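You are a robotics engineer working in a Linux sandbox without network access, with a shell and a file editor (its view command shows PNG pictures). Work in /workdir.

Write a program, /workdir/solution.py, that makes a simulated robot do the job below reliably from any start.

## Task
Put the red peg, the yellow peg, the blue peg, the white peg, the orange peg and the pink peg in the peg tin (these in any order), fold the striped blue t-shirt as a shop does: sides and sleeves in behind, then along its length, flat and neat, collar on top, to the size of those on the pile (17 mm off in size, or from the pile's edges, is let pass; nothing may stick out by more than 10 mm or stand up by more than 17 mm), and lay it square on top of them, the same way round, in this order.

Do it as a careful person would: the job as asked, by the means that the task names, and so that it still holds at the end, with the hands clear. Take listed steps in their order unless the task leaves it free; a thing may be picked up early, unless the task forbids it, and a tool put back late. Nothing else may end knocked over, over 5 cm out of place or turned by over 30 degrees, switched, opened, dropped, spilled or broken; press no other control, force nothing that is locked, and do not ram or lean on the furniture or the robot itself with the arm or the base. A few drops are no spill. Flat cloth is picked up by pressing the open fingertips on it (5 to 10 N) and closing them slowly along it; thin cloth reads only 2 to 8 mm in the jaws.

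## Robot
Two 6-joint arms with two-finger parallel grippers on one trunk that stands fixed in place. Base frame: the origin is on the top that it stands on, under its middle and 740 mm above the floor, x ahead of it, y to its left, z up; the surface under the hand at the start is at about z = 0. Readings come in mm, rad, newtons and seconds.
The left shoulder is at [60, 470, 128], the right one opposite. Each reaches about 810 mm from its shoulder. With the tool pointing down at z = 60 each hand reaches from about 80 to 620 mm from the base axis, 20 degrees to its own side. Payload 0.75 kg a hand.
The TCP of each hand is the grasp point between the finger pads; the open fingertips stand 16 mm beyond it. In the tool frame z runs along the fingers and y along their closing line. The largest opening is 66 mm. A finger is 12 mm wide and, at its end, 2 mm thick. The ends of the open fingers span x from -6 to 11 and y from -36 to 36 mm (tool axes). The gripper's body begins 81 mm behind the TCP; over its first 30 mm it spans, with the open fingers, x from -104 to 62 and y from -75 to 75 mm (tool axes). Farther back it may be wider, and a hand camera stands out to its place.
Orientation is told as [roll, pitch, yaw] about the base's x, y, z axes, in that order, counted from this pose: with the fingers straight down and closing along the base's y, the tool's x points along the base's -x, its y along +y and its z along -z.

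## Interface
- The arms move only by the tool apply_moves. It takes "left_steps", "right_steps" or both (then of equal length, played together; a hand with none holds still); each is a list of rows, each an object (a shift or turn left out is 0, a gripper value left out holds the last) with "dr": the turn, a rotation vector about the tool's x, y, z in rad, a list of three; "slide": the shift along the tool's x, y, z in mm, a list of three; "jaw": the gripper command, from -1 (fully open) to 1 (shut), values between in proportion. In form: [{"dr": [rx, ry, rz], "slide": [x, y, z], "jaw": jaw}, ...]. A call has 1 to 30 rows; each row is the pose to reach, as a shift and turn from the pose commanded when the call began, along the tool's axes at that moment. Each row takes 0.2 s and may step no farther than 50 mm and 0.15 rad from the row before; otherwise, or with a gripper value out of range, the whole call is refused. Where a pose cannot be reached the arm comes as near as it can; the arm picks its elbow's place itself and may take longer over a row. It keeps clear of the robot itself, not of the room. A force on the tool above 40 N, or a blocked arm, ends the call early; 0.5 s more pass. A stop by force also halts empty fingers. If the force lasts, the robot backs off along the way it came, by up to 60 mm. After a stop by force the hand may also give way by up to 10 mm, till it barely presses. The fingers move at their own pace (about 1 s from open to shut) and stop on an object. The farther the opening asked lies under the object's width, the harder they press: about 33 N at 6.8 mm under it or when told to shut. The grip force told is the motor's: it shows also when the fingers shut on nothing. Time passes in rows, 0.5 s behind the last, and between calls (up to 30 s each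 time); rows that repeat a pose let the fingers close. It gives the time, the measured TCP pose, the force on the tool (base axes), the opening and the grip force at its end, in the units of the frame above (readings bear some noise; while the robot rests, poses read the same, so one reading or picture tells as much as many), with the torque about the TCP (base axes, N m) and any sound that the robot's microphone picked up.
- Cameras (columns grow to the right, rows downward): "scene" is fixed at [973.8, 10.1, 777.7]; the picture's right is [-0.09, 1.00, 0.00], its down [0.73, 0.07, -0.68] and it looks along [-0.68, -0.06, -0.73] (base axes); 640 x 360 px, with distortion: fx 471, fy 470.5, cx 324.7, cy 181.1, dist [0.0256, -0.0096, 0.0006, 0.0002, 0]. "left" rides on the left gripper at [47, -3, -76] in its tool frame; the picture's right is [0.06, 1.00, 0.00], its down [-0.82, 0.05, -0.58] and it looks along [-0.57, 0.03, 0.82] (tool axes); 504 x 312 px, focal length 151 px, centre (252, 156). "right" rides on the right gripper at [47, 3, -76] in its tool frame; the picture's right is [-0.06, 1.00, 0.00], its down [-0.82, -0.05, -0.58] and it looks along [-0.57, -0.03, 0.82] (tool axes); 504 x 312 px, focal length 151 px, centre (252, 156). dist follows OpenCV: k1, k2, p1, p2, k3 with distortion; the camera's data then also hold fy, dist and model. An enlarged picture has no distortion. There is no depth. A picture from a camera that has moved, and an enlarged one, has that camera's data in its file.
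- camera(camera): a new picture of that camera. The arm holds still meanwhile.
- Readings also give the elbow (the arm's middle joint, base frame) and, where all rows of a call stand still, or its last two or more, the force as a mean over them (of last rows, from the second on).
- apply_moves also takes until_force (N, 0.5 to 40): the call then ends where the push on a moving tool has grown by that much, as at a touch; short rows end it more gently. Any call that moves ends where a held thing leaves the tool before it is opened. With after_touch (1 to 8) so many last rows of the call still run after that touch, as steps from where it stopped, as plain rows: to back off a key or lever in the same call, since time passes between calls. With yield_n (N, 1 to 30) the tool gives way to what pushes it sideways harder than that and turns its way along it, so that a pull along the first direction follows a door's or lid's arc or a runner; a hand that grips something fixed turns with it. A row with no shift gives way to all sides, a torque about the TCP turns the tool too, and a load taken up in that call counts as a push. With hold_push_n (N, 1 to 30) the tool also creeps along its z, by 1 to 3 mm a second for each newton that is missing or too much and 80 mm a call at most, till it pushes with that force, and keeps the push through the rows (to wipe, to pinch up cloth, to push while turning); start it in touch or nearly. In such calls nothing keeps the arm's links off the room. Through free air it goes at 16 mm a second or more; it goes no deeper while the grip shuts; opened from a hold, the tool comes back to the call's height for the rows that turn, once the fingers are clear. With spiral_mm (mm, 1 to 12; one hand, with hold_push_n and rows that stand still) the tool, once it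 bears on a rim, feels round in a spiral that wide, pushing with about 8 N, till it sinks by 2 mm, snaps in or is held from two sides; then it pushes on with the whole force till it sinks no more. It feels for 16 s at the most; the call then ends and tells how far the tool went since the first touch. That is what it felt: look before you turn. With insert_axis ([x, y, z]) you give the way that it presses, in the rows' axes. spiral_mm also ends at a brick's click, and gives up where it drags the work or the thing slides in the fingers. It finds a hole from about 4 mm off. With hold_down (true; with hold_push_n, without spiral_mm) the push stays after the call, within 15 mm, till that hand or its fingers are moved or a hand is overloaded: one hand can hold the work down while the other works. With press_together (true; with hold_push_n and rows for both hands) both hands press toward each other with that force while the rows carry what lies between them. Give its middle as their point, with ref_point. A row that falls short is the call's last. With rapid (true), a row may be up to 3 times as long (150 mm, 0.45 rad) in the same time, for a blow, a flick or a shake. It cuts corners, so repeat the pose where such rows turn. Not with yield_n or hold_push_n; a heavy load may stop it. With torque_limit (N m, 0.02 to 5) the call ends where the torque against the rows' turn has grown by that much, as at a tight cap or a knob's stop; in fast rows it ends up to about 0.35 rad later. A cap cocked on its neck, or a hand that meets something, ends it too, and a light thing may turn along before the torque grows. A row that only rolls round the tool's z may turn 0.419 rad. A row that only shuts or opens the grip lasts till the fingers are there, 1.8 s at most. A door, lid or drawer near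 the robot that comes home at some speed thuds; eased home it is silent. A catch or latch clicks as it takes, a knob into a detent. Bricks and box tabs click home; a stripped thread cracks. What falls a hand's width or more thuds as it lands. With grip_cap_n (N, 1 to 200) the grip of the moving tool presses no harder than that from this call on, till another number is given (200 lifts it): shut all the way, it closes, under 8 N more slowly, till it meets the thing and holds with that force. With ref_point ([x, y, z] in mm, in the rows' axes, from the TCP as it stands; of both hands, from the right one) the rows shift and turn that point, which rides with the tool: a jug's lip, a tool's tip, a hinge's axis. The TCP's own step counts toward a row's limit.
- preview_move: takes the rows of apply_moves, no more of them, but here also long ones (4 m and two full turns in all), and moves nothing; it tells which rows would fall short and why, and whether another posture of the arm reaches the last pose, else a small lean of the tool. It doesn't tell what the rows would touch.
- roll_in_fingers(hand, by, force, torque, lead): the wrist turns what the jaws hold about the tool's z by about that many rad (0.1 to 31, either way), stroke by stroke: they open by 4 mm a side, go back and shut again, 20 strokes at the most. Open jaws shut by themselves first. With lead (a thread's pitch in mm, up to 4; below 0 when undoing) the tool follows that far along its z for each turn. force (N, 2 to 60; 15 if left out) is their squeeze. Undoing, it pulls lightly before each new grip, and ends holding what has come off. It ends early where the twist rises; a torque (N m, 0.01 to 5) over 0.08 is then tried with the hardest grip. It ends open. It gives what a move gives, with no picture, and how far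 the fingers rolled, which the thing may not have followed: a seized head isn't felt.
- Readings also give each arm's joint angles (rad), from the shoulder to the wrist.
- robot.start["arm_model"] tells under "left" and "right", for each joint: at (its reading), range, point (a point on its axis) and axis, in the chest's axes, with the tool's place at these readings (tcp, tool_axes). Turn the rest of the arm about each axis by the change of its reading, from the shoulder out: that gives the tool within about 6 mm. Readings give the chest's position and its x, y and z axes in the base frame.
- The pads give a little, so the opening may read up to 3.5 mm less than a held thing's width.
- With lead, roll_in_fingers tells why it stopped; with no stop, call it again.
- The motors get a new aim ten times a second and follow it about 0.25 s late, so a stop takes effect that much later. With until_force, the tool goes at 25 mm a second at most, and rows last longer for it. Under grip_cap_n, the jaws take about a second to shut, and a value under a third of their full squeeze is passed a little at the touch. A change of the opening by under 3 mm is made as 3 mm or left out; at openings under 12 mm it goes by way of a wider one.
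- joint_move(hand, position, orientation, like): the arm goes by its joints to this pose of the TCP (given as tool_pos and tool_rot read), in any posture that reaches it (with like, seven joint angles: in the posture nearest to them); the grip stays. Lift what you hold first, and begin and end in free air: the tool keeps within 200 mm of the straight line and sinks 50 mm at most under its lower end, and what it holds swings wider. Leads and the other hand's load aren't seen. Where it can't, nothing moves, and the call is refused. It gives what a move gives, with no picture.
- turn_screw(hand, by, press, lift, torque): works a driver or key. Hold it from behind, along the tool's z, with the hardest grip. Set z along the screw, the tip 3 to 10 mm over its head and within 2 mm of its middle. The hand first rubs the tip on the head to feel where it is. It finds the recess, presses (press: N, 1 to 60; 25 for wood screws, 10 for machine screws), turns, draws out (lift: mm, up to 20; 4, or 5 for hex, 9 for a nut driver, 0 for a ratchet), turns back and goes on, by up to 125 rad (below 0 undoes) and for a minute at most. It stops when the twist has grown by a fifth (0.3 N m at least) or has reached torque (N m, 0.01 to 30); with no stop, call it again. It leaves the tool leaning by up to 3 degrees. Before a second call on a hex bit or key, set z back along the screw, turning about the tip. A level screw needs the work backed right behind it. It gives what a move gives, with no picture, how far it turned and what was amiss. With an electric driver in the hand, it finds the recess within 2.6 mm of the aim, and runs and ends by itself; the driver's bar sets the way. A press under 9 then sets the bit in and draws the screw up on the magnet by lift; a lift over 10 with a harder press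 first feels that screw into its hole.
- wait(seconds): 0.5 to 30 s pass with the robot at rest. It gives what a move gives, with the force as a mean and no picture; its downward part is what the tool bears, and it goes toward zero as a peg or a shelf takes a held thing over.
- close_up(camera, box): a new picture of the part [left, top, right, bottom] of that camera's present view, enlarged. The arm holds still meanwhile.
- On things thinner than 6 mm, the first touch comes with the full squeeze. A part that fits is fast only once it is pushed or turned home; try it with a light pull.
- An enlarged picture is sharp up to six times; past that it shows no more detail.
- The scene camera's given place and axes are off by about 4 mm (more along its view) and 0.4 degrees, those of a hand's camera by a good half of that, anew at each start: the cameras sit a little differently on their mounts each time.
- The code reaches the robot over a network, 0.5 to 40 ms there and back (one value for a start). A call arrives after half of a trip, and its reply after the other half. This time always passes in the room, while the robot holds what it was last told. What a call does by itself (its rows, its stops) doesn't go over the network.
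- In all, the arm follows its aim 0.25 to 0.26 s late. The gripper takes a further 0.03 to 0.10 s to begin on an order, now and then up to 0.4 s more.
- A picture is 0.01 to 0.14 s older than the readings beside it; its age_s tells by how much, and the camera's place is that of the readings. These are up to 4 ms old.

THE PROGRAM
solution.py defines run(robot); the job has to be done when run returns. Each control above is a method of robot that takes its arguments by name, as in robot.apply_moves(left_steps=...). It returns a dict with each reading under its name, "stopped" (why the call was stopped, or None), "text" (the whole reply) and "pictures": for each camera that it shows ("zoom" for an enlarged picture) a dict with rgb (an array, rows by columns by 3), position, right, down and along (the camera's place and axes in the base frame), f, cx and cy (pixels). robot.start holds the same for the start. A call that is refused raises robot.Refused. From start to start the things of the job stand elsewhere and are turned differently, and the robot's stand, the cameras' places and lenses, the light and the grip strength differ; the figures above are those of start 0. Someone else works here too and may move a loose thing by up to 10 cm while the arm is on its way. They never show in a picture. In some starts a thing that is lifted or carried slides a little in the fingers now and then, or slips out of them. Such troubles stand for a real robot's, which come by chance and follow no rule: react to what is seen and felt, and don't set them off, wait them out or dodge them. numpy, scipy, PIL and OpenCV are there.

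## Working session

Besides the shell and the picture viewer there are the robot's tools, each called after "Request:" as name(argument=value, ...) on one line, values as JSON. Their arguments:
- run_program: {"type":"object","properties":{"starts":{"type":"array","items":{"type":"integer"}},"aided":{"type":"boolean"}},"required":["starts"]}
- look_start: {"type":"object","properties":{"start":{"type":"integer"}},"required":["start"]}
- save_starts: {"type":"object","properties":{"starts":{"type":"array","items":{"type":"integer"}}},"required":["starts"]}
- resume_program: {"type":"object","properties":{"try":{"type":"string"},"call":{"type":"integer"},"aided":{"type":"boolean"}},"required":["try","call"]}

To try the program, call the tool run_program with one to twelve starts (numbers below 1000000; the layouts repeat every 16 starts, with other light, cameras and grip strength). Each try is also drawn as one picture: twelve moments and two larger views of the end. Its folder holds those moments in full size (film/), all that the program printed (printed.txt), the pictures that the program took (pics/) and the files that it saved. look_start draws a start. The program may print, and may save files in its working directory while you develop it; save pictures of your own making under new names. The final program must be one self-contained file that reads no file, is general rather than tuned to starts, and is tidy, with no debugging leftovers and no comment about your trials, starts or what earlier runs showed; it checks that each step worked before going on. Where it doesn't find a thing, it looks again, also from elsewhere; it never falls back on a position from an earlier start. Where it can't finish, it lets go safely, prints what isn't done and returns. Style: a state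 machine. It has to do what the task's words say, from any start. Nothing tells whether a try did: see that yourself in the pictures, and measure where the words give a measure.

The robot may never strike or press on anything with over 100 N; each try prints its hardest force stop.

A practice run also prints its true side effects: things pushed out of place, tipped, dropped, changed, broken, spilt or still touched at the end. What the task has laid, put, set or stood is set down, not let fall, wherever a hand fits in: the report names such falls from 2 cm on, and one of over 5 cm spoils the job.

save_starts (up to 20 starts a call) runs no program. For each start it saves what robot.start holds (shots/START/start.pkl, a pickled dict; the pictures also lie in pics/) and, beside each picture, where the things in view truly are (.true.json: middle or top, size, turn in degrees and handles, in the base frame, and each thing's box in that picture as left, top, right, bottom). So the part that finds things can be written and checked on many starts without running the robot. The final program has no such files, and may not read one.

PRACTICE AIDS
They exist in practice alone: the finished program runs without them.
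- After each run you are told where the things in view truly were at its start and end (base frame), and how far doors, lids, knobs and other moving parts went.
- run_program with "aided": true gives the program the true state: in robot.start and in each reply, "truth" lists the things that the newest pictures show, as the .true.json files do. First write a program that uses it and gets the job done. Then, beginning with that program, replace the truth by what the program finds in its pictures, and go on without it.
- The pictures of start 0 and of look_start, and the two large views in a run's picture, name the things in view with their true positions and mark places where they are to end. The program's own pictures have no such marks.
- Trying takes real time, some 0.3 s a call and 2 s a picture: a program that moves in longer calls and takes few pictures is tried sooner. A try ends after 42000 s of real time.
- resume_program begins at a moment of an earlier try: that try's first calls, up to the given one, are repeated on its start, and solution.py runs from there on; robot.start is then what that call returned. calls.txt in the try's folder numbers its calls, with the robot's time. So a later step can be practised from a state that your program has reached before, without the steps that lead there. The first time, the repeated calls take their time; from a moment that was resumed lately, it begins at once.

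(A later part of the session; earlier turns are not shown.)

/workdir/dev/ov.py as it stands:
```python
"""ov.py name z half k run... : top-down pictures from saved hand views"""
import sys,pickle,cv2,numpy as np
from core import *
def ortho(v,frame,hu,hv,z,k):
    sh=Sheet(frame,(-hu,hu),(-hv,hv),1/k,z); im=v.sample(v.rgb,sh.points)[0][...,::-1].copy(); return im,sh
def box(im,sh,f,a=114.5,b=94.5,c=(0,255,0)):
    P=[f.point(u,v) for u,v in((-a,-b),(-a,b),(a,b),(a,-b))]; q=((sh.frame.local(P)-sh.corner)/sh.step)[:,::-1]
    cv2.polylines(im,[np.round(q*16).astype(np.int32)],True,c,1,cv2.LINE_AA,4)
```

```bash
cd /workdir/dev; cat parts/80_job.py; cat /workdir/solution.py | tail -120
```

```text
# ---------------------------------------------------------------- the job

TABLE = Frame((0.0, 0.0), 0.0)
PEG_AREA = ((90.0, 760.0), (-510.0, 160.0))
PEG_LOOKOUTS = ((470, -330), (450, -150), (260, -230), (400, 0), (250, -60))
SHIRT_LOOKOUTS = ((380, 200), (380, 0), (380, 400))
PILE_LOOKOUTS = ((400, 570), (440, 440), (320, 660), (300, 300))
TOLERANCE = 17.0


class Job:
    """Each state does one step, checks it and gives the next state."""

    def __init__(self, robot):
        self.rig = Rig(robot)
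        self.right, self.left = self.rig.arms["right"], self.rig.arms["left"]
        self.shirt = self.tin = self.strip = self.pile = self.home = None
        self.colour, self.grasp, self.loaded = None, None, False
        self.lying, self.stowed, self.ruled_out = {}, set(), []
        self.put_back = {}      # where the hands set down what they hold if a step fails
        self.to_do = ["put the pegs in the tin", "fold the shirt's sides in", "lay the folded shirt square on the pile"]

    def run(self):
        # After a trouble: how often the state may fail, where to take it up again, and where to go on without it.
        remedies = {
            self.find_shirt: (3, self.find_shirt, None),
            self.check_tin: (3, self.check_tin, None),
            self.find_pegs: (2, self.check_tin, self.fold_sides),
            self.pick_peg: (10, self.find_pegs, self.fold_sides),
            self.stow_peg: (8, self.check_tin, self.fold_sides),
            self.fold_sides: (3, self.fold_sides, None),
            self.check_strip: (2, self.check_strip, self.return_pile),
            self.fetch_pile: (3, self.fetch_pile, self.return_pile),
            self.fold_onto_pile: (3, self.check_strip, self.return_pile),
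            self.check_packet: (2, self.check_packet, self.return_pile),
            self.return_pile: (3, self.return_pile, None)}
        state, failures = self.find_shirt, Counter()
        while state is not None:
            try:
                state = state()
            except (Trouble, self.rig.robot.Refused) as trouble:
                print(f"{state.__name__}: {trouble}")
                self.make_safe()
                failures[state] += 1
                allowed, again, without = remedies[state]
                state = again if failures[state] < allowed else without
        self.make_safe()
        print("Not done: " + "; ".join(self.to_do) if self.to_do else "Done.")

    def make_safe(self):
        """Sets down what the hands hold, opens them and lifts them clear."""
        rig, held, self.put_back = self.rig, self.put_back, {}
        moves = [lambda: rig.go({side: [at_height(rig.goal(side), max(rig.goal(side).p[2], CARRY_HEIGHT)),
                                        at_height(pose, CARRY_HEIGHT), raised(pose, 4)] for side, pose in held.items()}),
                 lambda: rig.play({side: [Step(rig.goal(side), 42.0)] for side in held})] if held else []
        moves.append(lambda: rig.go({side: [at_height(rig.goal(side), max(rig.goal(side).p[2], 150.0))] for side in rig.arms}))
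        for move in moves:
            try:
                move()
            except (Trouble, rig.robot.Refused) as trouble:
                print(f"make_safe: {trouble}")

    def done(self, task):
        self.to_do = [other for other in self.to_do if not other.startswith(task)]

    def park(self, *sides):
        for side in sides:
            self.rig.travel(side, PARKED[side])

    def look_down(self, side, target, height, yaw):
        self.rig.travel(side, viewpoint(self.rig.arms[side], target, height, yaw))
        return self.rig.look(side)

    # ------------------------------------------------------------ bearings

    def shirt_views(self):
        yield self.rig.picture("scene")
        for target in SHIRT_LOOKOUTS:
            yield self.look_down("left", at(target, 0), 400, -90)

    def find_shirt(self):
        """Finds the open shirt, and uses its print to learn the errors of both arms."""
        self.park("left", "right")
        shirt = next(filter(None, map(locate_open_shirt, self.shirt_views())), None)
        if shirt is None:
            raise Trouble("the open shirt was not found")
        sightings = []
        for side in self.rig.arms:
            sightings += sight_shirt(self.rig, side, shirt)
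            self.park(side)
        self.shirt, misfits = calibrate(self.rig, sightings, shirt)
        good = Counter(sighting.side for sighting, misfit in zip(sightings, misfits) if misfit < 30)
        if min(good[side] for side in self.rig.arms) < 3:
            raise Trouble("the hands' pictures of the shirt do not agree")
        return self.find_pegs

    # ------------------------------------------------------------ pegs

    def peg_views(self):
        """Pictures of the right hand's part of the table, each taken only when it is asked for."""
        self.park("right")
        whole = self.rig.picture("scene")
        corners = whole.project([[x, y, 0] for x in PEG_AREA[0] for y in (-460.0, 30.0)])
        box = np.r_[np.maximum(corners.min(0), 0), np.minimum(corners.max(0), whole.rgb.shape[1::-1])]
        if (box[2:] - box[:2] > 40).all():
            yield self.rig.picture("scene", box)
        yield whole
        for target in PEG_LOOKOUTS:
            yield self.look_down("right", at(target, 0), 330, 80)

    def in_tin(self, peg):
        return self.tin is not None and (np.abs(self.tin.local(peg.origin)) < (90, 70)).all()

    def tin_in(self, view):
        return facing_like(find_tin(Plan(view, Sheet(TABLE, *PEG_AREA, 2.0, 30.0))), self.tin.yaw if self.tin else 0.0)

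    def check_tin(self):
        """Looks into the tin: where it stands and which pegs are in it."""
        guess = self.tin or next(filter(None, map(self.tin_in, self.peg_views())), None)
        view = guess and self.look_down("right", guess.point(0, 0, 20), 260, outward(self.right, guess, 90).yaw)
        self.tin = view and self.tin_in(view)
        if self.tin is None:
            raise Trouble("the tin was not found")
        plan = Plan(view, Sheet(self.tin, (-76, 76), (-56, 56), 1.0, 22.0))
        self.stowed = {colour for colour in PEGS if plan.blobs(plan.where(colour), 70, np.inf, 5.0, 3.0)}
        if len(self.stowed) < len(PEGS):
            return self.pick_peg if self.lying else self.find_pegs
        self.done("put the pegs")
        return self.fold_sides

    def find_pegs(self):
        self.lying, missing = {}, set(PEGS) - self.stowed
        for view in self.peg_views():
            self.tin = self.tin or self.tin_in(view)
            plan = Plan(view, Sheet(TABLE, *PEG_AREA, 1.5, 9.0))
            for colour in missing - set(self.lying):
                peg = find_peg(plan, colour, self.shirt, self.ruled_out)
                if peg is not None and not self.in_tin(peg):
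                    self.lying[colour] = peg
            if len(self.lying) == len(missing):
                break
        if not self.lying:
            raise Trouble("seen neither in the tin nor on the table: " + ", ".join(sorted(missing)))
        return self.pick_peg if self.stowed else self.check_tin

    def pick_peg(self):
        rig = self.rig
        self.colour = min(self.lying, key=lambda colour: np.linalg.norm(self.lying[colour].origin - self.right.shoulder))
        peg = self.lying.pop(self.colour)
        for _ in range(4):
            guess, hover = peg, over(plan_grasp(self.right, peg), 80)
            rig.travel("right", raised(hover, 40))
            rig.go({"right": [Step(hover, 42.0), hover]})
            peg = find_peg(Plan(rig.look("right"), around(guess.origin, 160, 1.0, 9.0)), self.colour, self.shirt)
            if peg is None or self.in_tin(peg):
                self.ruled_out.append(guess.origin)
                raise Trouble(f"the {self.colour} peg is not where it was seen")
            if np.linalg.norm(peg.origin - guess.origin) < 30 and abs(wrap(peg.yaw - guess.yaw, 180)) < 20:
                break
        self.grasp = plan_grasp(self.right, peg)
        come_down(rig, "right", self.grasp.pose, 28)
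        rig.play({"right": [Step(self.grasp.pose, 0.0)]})
        rig.go({"right": [raised(self.grasp.pose, 12), at_height(self.grasp.pose, CARRY_HEIGHT)]}, pace=25)
        if not holds_peg(rig, "right"):
            raise Trouble(f"the {self.colour} peg was not caught")
        self.put_back = {"right": self.grasp.pose}
        return self.stow_peg

    def sight_tin(self):
        """Looks at the tin from just over it, and from higher up if it has gone from there."""
        for height in (125.0, 200.0, 125.0, 260.0, 125.0):
            way = outward(self.right, self.tin, 90)
            self.rig.go({"right": [Pose(way.point(-8, 0, height), attitude(way.yaw))] * 3}, pace=40)
            view = self.rig.look("right")
            tin = self.tin_in(view)
            if tin is not None:
                self.tin = tin
                if np.linalg.norm(tin.origin - way.origin) < 35 and height < 150:
                    return view
        raise Trouble("the tin is not where it was seen")

    def stow_peg(self):
        rig = self.rig
        offset = held_offset(rig, "right", self.sight_tin(), self.grasp, self.colour)
        pose = set_down_pose(self.right, self.tin, SLOTS[len(self.stowed)], self.grasp, offset)
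        rig.go({"right": [at_height(pose, CARRY_HEIGHT)]})
        come_down(rig, "right", pose, 65 - pose.p[2], until_force=16.0)
        if not holds_peg(rig, "right"):
            raise Trouble(f"the {self.colour} peg was lost on the way")
        if rig.pose("right").p[2] > pose.p[2] + 24:
            raise Trouble(f"the {self.colour} peg met something on its way into the tin")
        self.put_back = {}
        let_go(rig, ["right"], 28.0, 120 - pose.p[2])
        self.stowed.add(self.colour)
        return self.pick_peg if self.lying else self.check_tin

    # ------------------------------------------------------------ the shirt

    def fold_sides(self):
        rig = self.rig
        self.park("right")
        views = (self.look_down("left", self.shirt.point(u, 0), 330, self.shirt.yaw - 90) for u in (-225, -300, -150))
        shirt = next(filter(None, map(locate_open_shirt, views)), None)
        if shirt is None:
            raise Trouble("the shirt does not lie open")
        if np.linalg.norm(shirt.origin - self.shirt.origin) > 10 or abs(wrap(shirt.yaw - self.shirt.yaw)) > 2:
            self.shirt = shirt
        poses = {side: pinch_pose(rig.arms[side], self.shirt.point(u, 6 - STRIP_WIDTHS[side] / 2, 3), self.shirt.yaw)
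                 for side, u in SIDE_GRIPS.items()}
        for side, pose in poses.items():
            rig.travel(side, raised(pose, 120))
        self.put_back = poses
        pinch(rig, poses, 40.0)
        if not holds_cloth(rig):
            raise Trouble("a hand did not catch the cloth")
        tin_edge = max(self.tin.point(*corner)[1] for corner in TIN)
        place = Frame((545.0, max(40.0, tin_edge + 110)), -1.0)
        lay_strip(rig, poses, place)
        self.put_back = {}
        let_go(rig, poses, 40.0)
        self.strip = Strip(place, 0.0, 0.0)
        return self.check_strip

    def check_strip(self):
        rig, place = self.rig, self.strip.frame
        rig.go({side: [viewpoint(rig.arms[side], place.point(-220, 30 * sign, 9), 290, -90 * sign, 18)] * 2
                for side, sign in (("left", 1), ("right", -1))}, pace=45)
        strip = measure_strip([rig.look(side) for side in rig.arms], place)
        if abs(strip.width - 180) > 30 or abs(strip.length - 425) > 35 or abs(wrap(strip.frame.yaw - place.yaw)) > 20:
            raise Trouble(f"the shirt lies askew or is {strip.length:.0f} by {strip.width:.0f} mm with its sides in")
        self.strip = strip
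        self.done("fold the shirt's sides")
        return self.fetch_pile

    def sight_pile(self):
        """Looks for the pile where it should be, then round about."""
        find, level = (find_loaded_pile, 54.0) if self.loaded else (find_pile, 33.0)
        for target in ([self.pile.origin] if self.pile else []) + list(PILE_LOOKOUTS):
            yaw = self.pile.yaw if self.pile else self.shirt.yaw
            for _ in range(2):
                view = self.look_down("left", at(target, 40), 390, yaw - 90)
                pile = find(Plan(view, around(target, 300, 2.0, level)), yaw)
                if pile is None:
                    break
                self.pile = pile
                if np.linalg.norm(pile.origin - at(target, 0)) < 45 and abs(pile.yaw - yaw) < 20:
                    return
                target, yaw = pile.origin, pile.yaw
        raise Trouble("the pile was not found")

    def slide_pile(self, goal, kerb=-np.inf):
        """Pushes the pile to a goal, with a look after each stroke."""
        for _ in range(5):
            strokes = plan_strokes(self.pile, goal, kerb, self.loaded)
            if not strokes:
                break
            self.pile = push_pile(self.rig, self.pile, strokes[0])
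            self.sight_pile()
        if np.linalg.norm(self.pile.origin - goal.origin) > 35 or abs(wrap(self.pile.yaw - goal.yaw)) > 16:
            raise Trouble("the pile did not come to its place")

    def fetch_pile(self):
        self.sight_pile()
        if self.home is None:
            self.home = self.pile
            self.to_do.append("put the pile back in its place")
        edge = self.strip.frame.point(MIDDLE_GRIP, self.strip.width / 2)[1]
        self.slide_pile(Frame((280.0, edge + 105), 0.0), edge - 2)
        return self.fold_onto_pile

    def fold_onto_pile(self):
        rig, grip = self.rig, max(self.strip.width / 2 - EDGE_MARGIN, LEAST_GRIP)
        poses = middle_poses(self.strip.frame, grip, PINCHED)
        rig.travel("left", raised(poses["left"], 150))
        self.put_back = poses
        pinch(rig, poses, 50.0)
        if not holds_cloth(rig):
            raise Trouble("a hand did not catch the cloth")
        lay_on_pile(rig, self.strip.frame, grip, self.pile)
        self.put_back, self.loaded = {}, True
        return self.check_packet

    def check_packet(self):
        self.park("right")
        over_edges = measure_packet(self.look_down("left", self.pile.point(0, 0, 60), 370, self.pile.yaw - 90), self.pile)
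        if max(np.abs(over_edges).max(), np.abs(over_edges.reshape(2, 2).sum(1)).max()) > TOLERANCE:
            raise Trouble(f"the shirt reaches {np.round(over_edges).tolist()} mm beyond the pile's edges")
        self.done("lay the folded shirt")
        return self.return_pile

    def return_pile(self):
        if self.home is not None:
            self.park("right")
            self.sight_pile()
            self.slide_pile(self.home)
            self.done("put the pile back")
        return None


def run(robot):
    Job(robot).run()
import sys; sys.path.insert(0,'/workdir/dev')
from spy import *
STARTS=[2,3,4,10,7,13,11,5,9,8,12,14]
U=MIDDLE_GRIP
VAR={'A':[(U,20,2,24,20,0),(U-45,100,3,38,30,0),(U-100,180,3,52,40,0),(U-120,255,3,56,42,0)],
     'B':[(U,20,2,26,21,0),(U-8,85,3,56,42,-10),(U-22,170,3,56,42,-15),(U-30,255,3,56,42,-10)],
     'C':[(U,20,2,26,21,0),(U-38,90,3,56,42,-10),(U-100,180,3,56,42,-15),(U-120,255,3,56,42,-10)]}
@guarded
def run(robot):
    var='ABC'[STARTS.index(number())%3]; log('variant',var)
    def see(job,name,side):
        inspect(job,name,side); rel(job.rig,job.pile,name)
    def lay(rig,strip,grip,pile):
        mid=strip.moved(U); rel(rig,mid,'l0',mid.point(0,0,40),260)
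        L=[middle_poses(strip,grip,Hold(*h)) for h in VAR[var]]
        for i,w in enumerate((L[:2],L[2:3],L[3:])):
            follow(rig,w,30); rel(rig,mid,f'l{i+1}',mid.point(-60,0,110),220)
        laying, leaving = ([middle_poses(pile.moved(v=-1.0), grip, hold) for hold in holds] for holds in (LAYING, LEAVING))
        follow(rig,laying[:1],30); rel(rig,pile,'hang',pile.point(-148,0,150),200)
        follow(rig,laying[1:],20); rig.play({side: [Step(rig.goal(side), 50.0)] for side in rig.arms}); follow(rig, leaving, 14)
    core.lay_on_pile=lay
    def smooth(job):
        if not os.path.exists('p3.top'):
            rel(job.rig,job.pile,'p0'); smooth_packet(job.rig,job.pile); job.park('right'); see(job,'p3',True)
    hooks={'check_packet':smooth}
    job=cloth_job(robot,hooks) if DRY else spied(robot,hooks)
    job.run(); alltruth(job.rig,'end')
```

```bash
cd /workdir/dev; cat spy.py; cat tab.py; cat tops.py; ls /workdir/runs | grep ^026; grep -h -E "variant|R |measure_packet" /workdir/runs/026_start2/printed.txt | cut -c1-400
```

```text
"""the real job, with logging and extra pictures"""
from harness import *
import core,functools
def tap(name,show=repr):
    f=getattr(core,name)
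    def g(*a,**k):
        r=f(*a,**k); log('   ',name,show(r)); return r
    setattr(core,name,g)
def after(name,fn):
    f=getattr(core,name)
    def g(*a,**k):
        r=f(*a,**k); fn(*a); return r
    setattr(core,name,g)
def taps():
    for n in ('find_peg','find_tin','find_pile','find_loaded_pile','locate_open_shirt'): tap(n,F)
    tap('held_offset'); tap('measure_packet',str); tap('measure_strip',lambda s:f'{F(s.frame)} {s.length} {s.width}'); tap('calibrate',lambda r:f'{F(r[0])} {np.array(r[1])}')
    tap('plan_strokes',lambda p:[(s.way,round(s.length),round(np.degrees(s.curvature*s.length))) for s in p]); tap('push_pile',F)
    after('come_down',lambda rig,side,*a:state(rig,'    down',[side])); after('pinch',lambda rig,*a:state(rig,'    shut')); after('lay_strip',lambda rig,*a:state(rig,'    laid'))
    after('follow',lambda rig,*a:state(rig,'    foll'))
    core.print=lambda *a:(log('PRINT',*a),print(*a))
def inspect(job,name,side=False):
    rig,pile=job.rig,job.pile
    rig.travel('left',viewpoint(job.left,pile.point(0,0,60),370,pile.yaw-90))
    pickle.dump((zoomed(rig,'left',pile,150,130,60),pile),open(name+'.top','wb')); snap(rig,pile.point(0,0,50),190,name)
    if side:
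        rig.go({'right':[Pose(pile.point(0,-250,150),attitude(pile.yaw+90,50)),Pose(pile.point(0,-250,85),attitude(pile.yaw+90,68))]},pace=45)
        pickle.dump((rig.look('right',(152,70,352,190)),pile),open(name+'.side','wb')); rig.go({'right':[Pose(pile.point(0,-280,170),attitude(pile.yaw+80,40))]},pace=45)
def spied(robot,hooks={}):
    taps(); job=Job(robot); job.rig.cam=robot.start['pictures']['scene']; record(job.rig)
    for name in ('find_shirt','check_tin','find_pegs','pick_peg','stow_peg','fold_sides','check_strip','fetch_pile','fold_onto_pile','check_packet','return_pile'):
        def wrap_(name,f):
            @functools.wraps(f)
            def g():
                log(name,job.rig.reply['clock'],f'rt={time.time()-T0:.0f}')
                if name in ('fold_sides','fetch_pile','fold_onto_pile','check_packet','return_pile'):
                    pickle.dump((job.rig.arms,job.rig.cam,{k:v for k,v in vars(job).items() if not callable(v) and k not in('rig','left','right')}),open(f'{name}.pkl','wb'))
                if name in hooks: hooks[name](job)
                return f()
            return g
        setattr(job,name,wrap_(name,getattr(job,name)))
    return job
def restored(robot,fn,hooks={}):
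    job=spied(robot,hooks); job.rig.arms,job.rig.cam,d=pickle.load(open(fn,'rb')); vars(job).update(d); job.right,job.left=job.rig.arms['right'],job.rig.arms['left']; return job
def cloth_job(robot,hooks={}):
    """the job from fold_sides on, with the cached calibration"""
    job=spied(robot,hooks); rig=job.rig; (o,y),vals=pickle.load(open(f'/workdir/dev/cache/{number()%16}.pkl','rb')); job.shirt=Frame(o,y)
    for a,v in zip(rig.arms.values(),vals): a.offsets,a.shift,a.mount=v
    for s in rig.arms: rig.arms[s].goal=rig.pose(s)
    job.park('left','right'); t=things(rig,'scene')['peg tin']; job.tin=Frame(t['centre'],t['yaw']+90); job.done('put the pegs')
    real=job.fold_sides; job.find_shirt=functools.wraps(job.find_shirt)(lambda:real)
    if DRY:
        core.locate_open_shirt=lambda v:job.shirt; core.measure_strip=lambda v,p:Strip(p,430,176); core.measure_packet=lambda *a:np.zeros(4); job.pile=Frame((390,590),0); job.sight_pile=lambda:None
    return job
def rel(rig,f,tag,c=None,half=200):
    """the truth of the shirt in a frame, with a scene zoom"""
    v=View(rig.cam); c=f.point(0,0,130) if c is None else c; uv=v.project(c); w=min(half*16/9*v.focal[0]/((c-v.position)@v.axes[:,2]),320); h=w*9/16
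    u=np.clip(uv[0],w,640-w); vv=np.clip(uv[1],h,360-h); r=rig.robot.close_up(camera='scene',box=[int(u-w),int(vv-h),int(u+w),int(vv+h)])
    for t in r.get('truth') or []:
        if 'striped' in t['name']:
            L=lambda p:[*np.round(f.local(p)).astype(int).tolist(),int(p[2])]
            log('  R',tag,'top',t['top_z'],'own',[L(p) for p in t['own_corners']],'neck',L(t['neck']),'cor',[L(p)[:2] for p in t['corners']])
"""tab.py run... : grips at the middle fold against the flare"""
import sys,glob,re,numpy as np
for pat in sys.argv[1:]:
  for r in sorted(glob.glob('/workdir/runs/'+pat)):
    t=open(r+'/log.txt').read()
    if 'fold_onto_pile' not in t: continue
    s=t[t.rindex('\nfold_onto_pile'):]
    rows=re.findall(r'(shut|foll) t=\S+ rt=\S+ (l|r) p=\[(.*?)\] e=\[(.*?)\] er=\[(.*?)\] F=\[(.*?)\] w=(\S+)',s)
    f=lambda x:np.array(x.split(),float)
    if len(rows)<6: continue
    st=re.findall(r'measure_strip \S+ (\S+) (\S+)',t)[-1]; mp=re.search(r'measure_packet \[(.*?)\]',s); R=re.search(r'R (?:p0|packet) top (\S+) own (.*?) neck (.*?) cor (.*)',s)
    cor=np.array(eval(R.group(4))); back=cor[cor[:,0]<0][:,1]; fr=cor[cor[:,0]>0][:,1]
    print(r.split('/')[-1].replace('_start',' ').ljust(7),'strip',st[1],'wR',rows[1][6],rows[3][6],'wL',rows[0][6],rows[2][6],'| shut eR',f(rows[1][3]),'eL',f(rows[0][3]),'| gap hang',round(np.linalg.norm(f(rows[2][2])-f(rows[3][2]))-np.linalg.norm(f(rows[0][2])-f(rows[1][2])),1),'| over',f(mp.group(1))[2:] if mp else '','back',back.min(),back.max(),'fold',fr.min(),fr.max(),'top',R.group(1))
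"""tops.py name[,name] k run... : packets from above, with the pile's box and the 17 mm band"""
import sys,pickle,glob,cv2,numpy as np,os
from ov import *
names=sys.argv[1].split(','); k=float(sys.argv[2]); ims=[]
for pat in sys.argv[3:]:
    for r in sorted(glob.glob('/workdir/runs/'+pat)):
        for n in names:
            if not os.path.exists(f'{r}/{n}.top'): continue
            v,f=pickle.load(open(f'{r}/{n}.top','rb')); im,sh=ortho(v,f,150,130,55,k); box(im,sh,f); box(im,sh,f,131.5,111.5,(0,0,255)); box(im,sh,f,97.5,77.5,(0,0,255))
            cv2.putText(im,r.split('start')[1]+' '+n,(3,14),0,.5,(0,0,0)); ims.append(im)
c=min(len(ims),max(1,int(1700/ims[0].shape[1])))
while len(ims)%c: ims.append(np.zeros_like(ims[0]))
cv2.imwrite('/workdir/dev/m.png',np.vstack([np.hstack(ims[i:i+c]) for i in range(0,len(ims),c)]))
026_start10
026_start11
026_start12
026_start13
026_start14
026_start2
026_start3
026_start4
026_start5
026_start7
026_start8
026_start9
```

```bash
cd /workdir/dev; for s in 2 10 11 8 3 7 5 12 4 13 9 14; do echo "== $s"; grep -h -E "variant|R l0|R hang|R p0|R p3|measure_packet" /workdir/runs/026_start$s/printed.txt | cut -c1-330; done
```

```text
== 2
== 10
== 11
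== 8
== 3
== 7
== 5
== 12
== 4
== 13
== 9
== 14
```

```bash
cd /workdir/dev; for s in 2 10 11 8 3 7 5 12 4 13 9 14; do echo "== $s"; grep -h -E "variant|R l0|R l3|R hang|R p3|measure_packet" /workdir/runs/026_start$s/log.txt | cut -c1-330; done; python3 tab.py '026*'
```

```text
== 2
variant A
  R l0 top 28.0 own [[191, -42, 2], [194, 12, 1], [-101, -83, 1], [-104, 63, 6]] neck [-192, -2, 2] cor [[184, -98], [194, 82], [-191, 77], [-191, -80]]
  R l3 top 273.0 own [[-91, -35, 62], [-110, 21, 56], [-102, -11, 101], [-132, 51, 118]] neck [-149, 6, 55] cor [[-64, 49], [-157, 85], [-166, -85], [-80, -89]]
  R hang top 287.0 own [[-138, -34, 73], [-139, 30, 67], [-131, -6, 112], [-166, 49, 130]] neck [-187, 6, 73] cor [[-93, 60], [-203, 82], [-220, -81], [-127, -84]]
  R p3 top 71.0 own [[-91, -37, 49], [-95, 37, 46], [-54, 4, 53], [-51, 40, 55]] neck [-104, 1, 43] cor [[107, -83], [108, 78], [-99, 89], [-89, -105]]
    measure_packet [ 0.5  2.5  7.5 -1.5]
== 10
variant A
  R l0 top 27.0 own [[189, -53, 2], [190, 16, 1], [-110, -74, 1], [-110, 63, 7]] neck [-198, -6, 2] cor [[182, -100], [190, 86], [-194, 83], [-194, -85]]
  R l3 top 275.0 own [[-68, -41, 84], [-107, 19, 53], [-108, -14, 107], [-140, 54, 135]] neck [-156, -9, 57] cor [[-56, -62], [-72, 50], [-173, 70], [-168, -88]]
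  R hang top 290.0 own [[-110, -40, 95], [-137, 29, 67], [-131, -10, 123], [-164, 50, 152]] neck [-178, -13, 77] cor [[-93, 53], [-200, 71], [-213, -86], [-95, -60]]
  R p3 top 71.0 own [[-72, -43, 44], [-100, 45, 46], [-50, -6, 48], [-37, 52, 56]] neck [-113, -1, 43] cor [[92, -87], [96, 88], [-107, 89], [-110, -87]]
    measure_packet [ 4.5 -0.5  0.5  0.5]
== 11
variant A
  R l0 top 28.0 own [[191, -49, 2], [191, 39, 2], [-106, -69, 1], [-108, 71, 6]] neck [-190, -1, 2] cor [[182, -99], [183, 98], [-182, 78], [-188, -85]]
  R l3 top 278.0 own [[-96, -37, 58], [-108, 28, 58], [-96, -11, 111], [-128, 12, 90]] neck [-133, 11, 67] cor [[-74, -73], [-66, 60], [-175, 82], [-153, -84]]
  R hang top 291.0 own [[-150, -42, 70], [-147, 34, 71], [-139, -18, 127], [-167, 12, 106]] neck [-175, 12, 84] cor [[-125, -77], [-101, 66], [-212, 83], [-212, -82]]
  R p3 top 73.0 own [[-92, -66, 50], [-94, 28, 50], [-39, -34, 46], [-74, -9, 48]] neck [-100, -7, 46] cor [[106, -83], [100, 87], [-92, 91], [-78, -116]]
    measure_packet [-4.5  0.5 21.5 -3.5]
    measure_packet [-4.5  0.5 21.5 -3.5]
== 8
variant A
  R l0 top 24.0 own [[194, -41, 2], [191, 15, 1], [-97, -76, 1], [-107, 67, 6]] neck [-192, -6, 2] cor [[193, 85], [-194, 73], [-206, -60], [187, -95]]
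  R l3 top 275.0 own [[-103, -19, 68], [-89, 6, 68], [-106, 13, 105], [-137, 62, 139]] neck [-132, -7, 61] cor [[-83, 63], [-160, 76], [-170, -58], [-83, -71]]
  R hang top 288.0 own [[-138, -20, 79], [-125, 13, 79], [-140, 17, 118], [-176, 61, 155]] neck [-175, -6, 76] cor [[-121, -68], [-132, 75], [-207, 73], [-210, -52]]
  R p3 top 73.0 own [[-91, -28, 51], [-88, 13, 49], [-55, 13, 54], [-32, 57, 55]] neck [-104, -10, 44] cor [[110, -84], [101, 87], [-100, 84], [-95, -95]]
    measure_packet [ 4.5  1.5  3.5 -6.5]
== 3
variant B
  R l0 top 30.0 own [[190, -51, 2], [188, 27, 2], [-102, -84, 1], [-101, 63, 5]] neck [-191, -7, 2] cor [[185, -96], [177, 97], [-193, 73], [-187, -83]]
  R l3 top 277.0 own [[-26, -41, 64], [6, 13, 67], [-3, -2, 117], [-43, 58, 140]] neck [-48, -4, 65] cor [[19, 64], [-71, 74], [-85, -73], [-2, -75]]
  R hang top 294.0 own [[-165, -33, 77], [-139, 21, 78], [-136, 2, 130], [-177, 60, 159]] neck [-181, 0, 86] cor [[-147, 87], [-214, 72], [-230, -54], [-137, -78]]
  R p3 top 69.0 own [[-94, -50, 47], [-89, 19, 47], [-42, -6, 47], [-31, 59, 55]] neck [-100, 5, 44] cor [[102, -88], [107, 86], [-92, 94], [-99, -82]]
    measure_packet [-6.5  4.5 -7.5  2.5]
== 7
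variant B
  R l0 top 28.0 own [[193, -41, 2], [193, 29, 2], [-109, -77, 1], [-106, 65, 6]] neck [-194, -4, 2] cor [[185, -97], [187, 88], [-187, 81], [-190, -80]]
  R l3 top 274.0 own [[-12, -33, 52], [-12, 29, 55], [-2, -5, 105], [-37, 63, 134]] neck [-35, -2, 62] cor [[38, 48], [-62, 83], [-78, -62], [17, -69]]
  R hang top 290.0 own [[-166, -36, 66], [-156, 30, 69], [-143, -1, 118], [-177, 63, 152]] neck [-185, 1, 82] cor [[-141, -80], [-106, 56], [-220, 78], [-219, -67]]
  R p3 top 72.0 own [[-103, -50, 49], [-99, 34, 50], [-51, 7, 56], [-39, 54, 55]] neck [-101, -7, 50] cor [[106, -85], [100, 84], [-92, 88], [-96, -95]]
    measure_packet [-0.5 -2.5  5.5 -6.5]
== 5
variant B
  R l0 top 28.0 own [[196, -48, 2], [194, 13, 2], [-111, -79, 1], [-103, 67, 9]] neck [-194, -9, 2] cor [[184, -103], [192, 81], [-196, 61], [-189, -84]]
  R l3 top 273.0 own [[6, -31, 65], [-3, 12, 53], [-8, -14, 108], [-48, 63, 146]] neck [-48, -12, 62] cor [[41, 37], [-75, 72], [-88, -66], [36, -56]]
  R hang top 290.0 own [[-143, -34, 75], [-152, 24, 64], [-143, -5, 118], [-177, 59, 162]] neck [-184, -13, 81] cor [[-106, 52], [-220, 66], [-229, -41], [-135, -82]]
  R p3 top 69.0 own [[-98, -31, 53], [-105, 39, 50], [-55, -1, 46], [-29, 57, 57]] neck [-105, -13, 49] cor [[103, -89], [97, 80], [-96, 90], [-95, -99]]
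    measure_packet [ 2.5 -0.5  2.5  0.5]
== 12
variant B
  R l0 top 30.0 own [[168, -107, 2], [190, 5, 2], [-104, -78, 1], [-99, 61, 5]] neck [-191, -6, 2] cor [[190, 75], [-191, 72], [-187, -82], [184, -100]]
  R l3 top 278.0 own [[-10, -54, 65], [-8, 7, 65], [-4, -16, 106], [-45, 49, 136]] neck [-39, -23, 64] cor [[21, 55], [-55, 71], [-86, -73], [24, -99]]
  R hang top 292.0 own [[-156, -36, 73], [-147, 22, 78], [-138, -1, 117], [-174, 56, 156]] neck [-183, -10, 83] cor [[-124, 71], [-199, 85], [-226, -51], [-128, -83]]
  R p3 top 70.0 own [[-92, -40, 47], [-84, 25, 48], [-46, -6, 46], [-27, 53, 55]] neck [-98, -6, 44] cor [[106, -92], [118, 72], [-89, 89], [-92, -90]]
    measure_packet [-2.5  3.5 -2.5  4.5]
== 4
variant C
  R l0 top 28.0 own [[193, -63, 2], [196, 36, 2], [-97, -77, 1], [-101, 67, 5]] neck [-188, 3, 2] cor [[190, 91], [-184, 81], [-187, -82], [185, -109]]
  R l3 top 278.0 own [[-97, -54, 69], [-106, 17, 59], [-94, -10, 114], [-138, 52, 119]] neck [-145, 12, 65] cor [[-70, 55], [-170, 88], [-177, -69], [-67, -99]]
  R hang top 292.0 own [[-146, -44, 79], [-140, 21, 72], [-126, -5, 126], [-166, 46, 131]] neck [-174, 10, 83] cor [[-105, 58], [-216, 75], [-223, -49], [-127, -91]]
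  R p3 top 70.0 own [[-80, -60, 54], [-89, 18, 51], [-34, -22, 47], [-52, 28, 57]] neck [-95, -3, 50] cor [[118, -81], [108, 89], [-89, 86], [-81, -109]]
    measure_packet [-4.5  3.5 11.5 -2.5]
== 13
variant C
  R l0 top 29.0 own [[196, -38, 2], [186, 1, 2], [-117, -75, 1], [-101, 62, 6]] neck [-192, -14, 2] cor [[188, 72], [-192, 76], [-206, -68], [187, -97]]
  R l3 top 274.0 own [[-95, -39, 58], [-98, 8, 58], [-91, -19, 102], [-137, 56, 133]] neck [-147, -19, 62] cor [[-48, 33], [-160, 71], [-178, -73], [-87, -82]]
  R hang top 290.0 own [[-141, -35, 71], [-134, 18, 71], [-126, -16, 116], [-172, 55, 151]] neck [-172, -22, 79] cor [[-93, 61], [-203, 68], [-224, -62], [-137, -83]]
  R p3 top 70.0 own [[-95, -33, 57], [-96, 23, 48], [-51, 1, 52], [-36, 52, 55]] neck [-102, -21, 54] cor [[107, -87], [108, 76], [-93, 83], [-89, -105]]
    measure_packet [-1.5  2.5  2.5 -4.5]
== 9
variant C
  R l0 top 27.0 own [[194, -32, 2], [194, 22, 2], [-104, -75, 1], [-101, 71, 6]] neck [-190, 4, 2] cor [[189, -91], [190, 91], [-187, 83], [-187, -72]]
  R l3 top 275.0 own [[-94, -28, 65], [-103, 34, 52], [-105, -1, 102], [-140, 55, 138]] neck [-138, -16, 65] cor [[-53, 36], [-148, 79], [-187, -67], [-87, -86]]
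  R hang top 291.0 own [[-133, -26, 75], [-141, 48, 65], [-135, 8, 114], [-178, 56, 155]] neck [-166, -12, 81] cor [[-95, 68], [-194, 78], [-217, -48], [-128, -79]]
  R p3 top 76.0 own [[-90, -31, 47], [-96, 56, 49], [-55, 10, 47], [-29, 56, 55]] neck [-99, -18, 44] cor [[101, -86], [111, 79], [-91, 86], [-93, -97]]
    measure_packet [-2.5 -0.5  5.5 -0.5]
== 14
variant C
  R l0 top 31.0 own [[190, -55, 2], [189, 42, 2], [-97, -73, 1], [-97, 72, 6]] neck [-188, 1, 2] cor [[179, 101], [-187, 82], [-191, -69], [186, -102]]
  R l3 top 280.0 own [[-108, -40, 69], [-114, 17, 68], [-90, 0, 120], [-138, 44, 118]] neck [-144, 7, 69] cor [[-88, 71], [-160, 87], [-169, -71], [-80, -77]]
  R hang top 293.0 own [[-147, -31, 77], [-152, 23, 79], [-127, 5, 131], [-163, 35, 127]] neck [-171, 5, 86] cor [[-126, 75], [-202, 81], [-209, -81], [-128, -72]]
  R p3 top 71.0 own [[-85, -48, 51], [-90, 20, 48], [-36, -1, 47], [-55, 23, 55]] neck [-95, -1, 47] cor [[110, -88], [108, 91], [-88, 87], [-74, -114]]
    measure_packet [-2.5  1.5 12.5 -0.5]
026 10  strip 175.0 wR 5.0 35.6 wL 6.5 36.4 | shut eR [ 0.9 -0.7 -1. ] eL [ 0.6 -1.3  0.7] | gap hang 2.1 | over [0.5 0.5] back -83 94 fold -87 82 top 75.0
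026 11  strip 171.0 wR 6.9 35.8 wL 6.4 35.7 | shut eR [ 0.2  0.2 -0.8] eL [ 0.  -0.6 -0.8] | gap hang 3.4 | over [21.5 -3.5] back -124 95 fold -82 89 top 81.0
026 12  strip 177.0 wR 5.5 35.8 wL 8.0 35.5 | shut eR [-2.   2.6  0.3] eL [-1.2 -1.3  0.3] | gap hang 4.0 | over [-2.5  4.5] back -86 95 fold -90 72 top 75.0
026 13  strip 163.0 wR 6.9 36.3 wL 5.9 36.0 | shut eR [1.6 1.9 2.2] eL [ 1.6 -2.2  4.4] | gap hang 7.0 | over [ 2.5 -4.5] back -105 80 fold -84 77 top 75.0
026 14  strip 180.0 wR 7.0 35.8 wL 6.6 35.8 | shut eR [-1.7  1.2  0.8] eL [0.1 0.2 1. ] | gap hang 1.1 | over [12.5 -0.5] back -112 88 fold -87 92 top 78.0
026 2   strip 172.0 wR 7.4 35.5 wL 7.2 36.5 | shut eR [1.5 0.4 0.8] eL [ 0.5 -1.6  2.8] | gap hang 4.3 | over [ 7.5 -1.5] back -104 92 fold -83 77 top 78.0
026 3   strip 171.0 wR 6.9 35.6 wL 7.8 35.6 | shut eR [1.7 0.5 2.4] eL [-1.1 -1.7  1. ] | gap hang 3.3 | over [-7.5  2.5] back -79 94 fold -86 86 top 74.0
026 4   strip 176.0 wR 5.0 35.5 wL 5.8 36.2 | shut eR [ 0.1 -2.3 -3.9] eL [-0.6 -1.   0.3] | gap hang 3.4 | over [11.5 -2.5] back -109 87 fold -83 87 top 76.0
026 5   strip 170.0 wR 6.7 36.2 wL 7.9 36.0 | shut eR [-0.4  0.7  1.6] eL [-0.4 -2.   2. ] | gap hang 3.7 | over [2.5 0.5] back -97 90 fold -89 80 top 81.0
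026 7   strip 171.0 wR 7.2 36.0 wL 7.0 35.8 | shut eR [-1.2  0.9  0.4] eL [-0.9 -1.3  0.1] | gap hang 5.6 | over [ 5.5 -6.5] back -94 90 fold -84 78 top 75.0
026 8   strip 177.0 wR 6.7 35.5 wL 7.4 36.5 | shut eR [1.8 0.2 0.3] eL [ 0.9 -1.3  0. ] | gap hang 5.7 | over [ 3.5 -6.5] back -92 85 fold -83 88 top 77.0
026 9   strip 169.0 wR 6.5 36.2 wL 6.8 35.5 | shut eR [-1.   0.3 -0.5] eL [ 0.2 -1.4  0.9] | gap hang 3.8 | over [ 5.5 -0.5] back -94 82 fold -83 78 top 83.0
```

```bash
cd /workdir/dev; python3 tops.py p3 1.3 026_start2 026_start10 026_start11 026_start8 026_start3 026_start7 026_start5 026_start12 026_start4 026_start13 026_start9 026_start14
```

```text
(no output)
```

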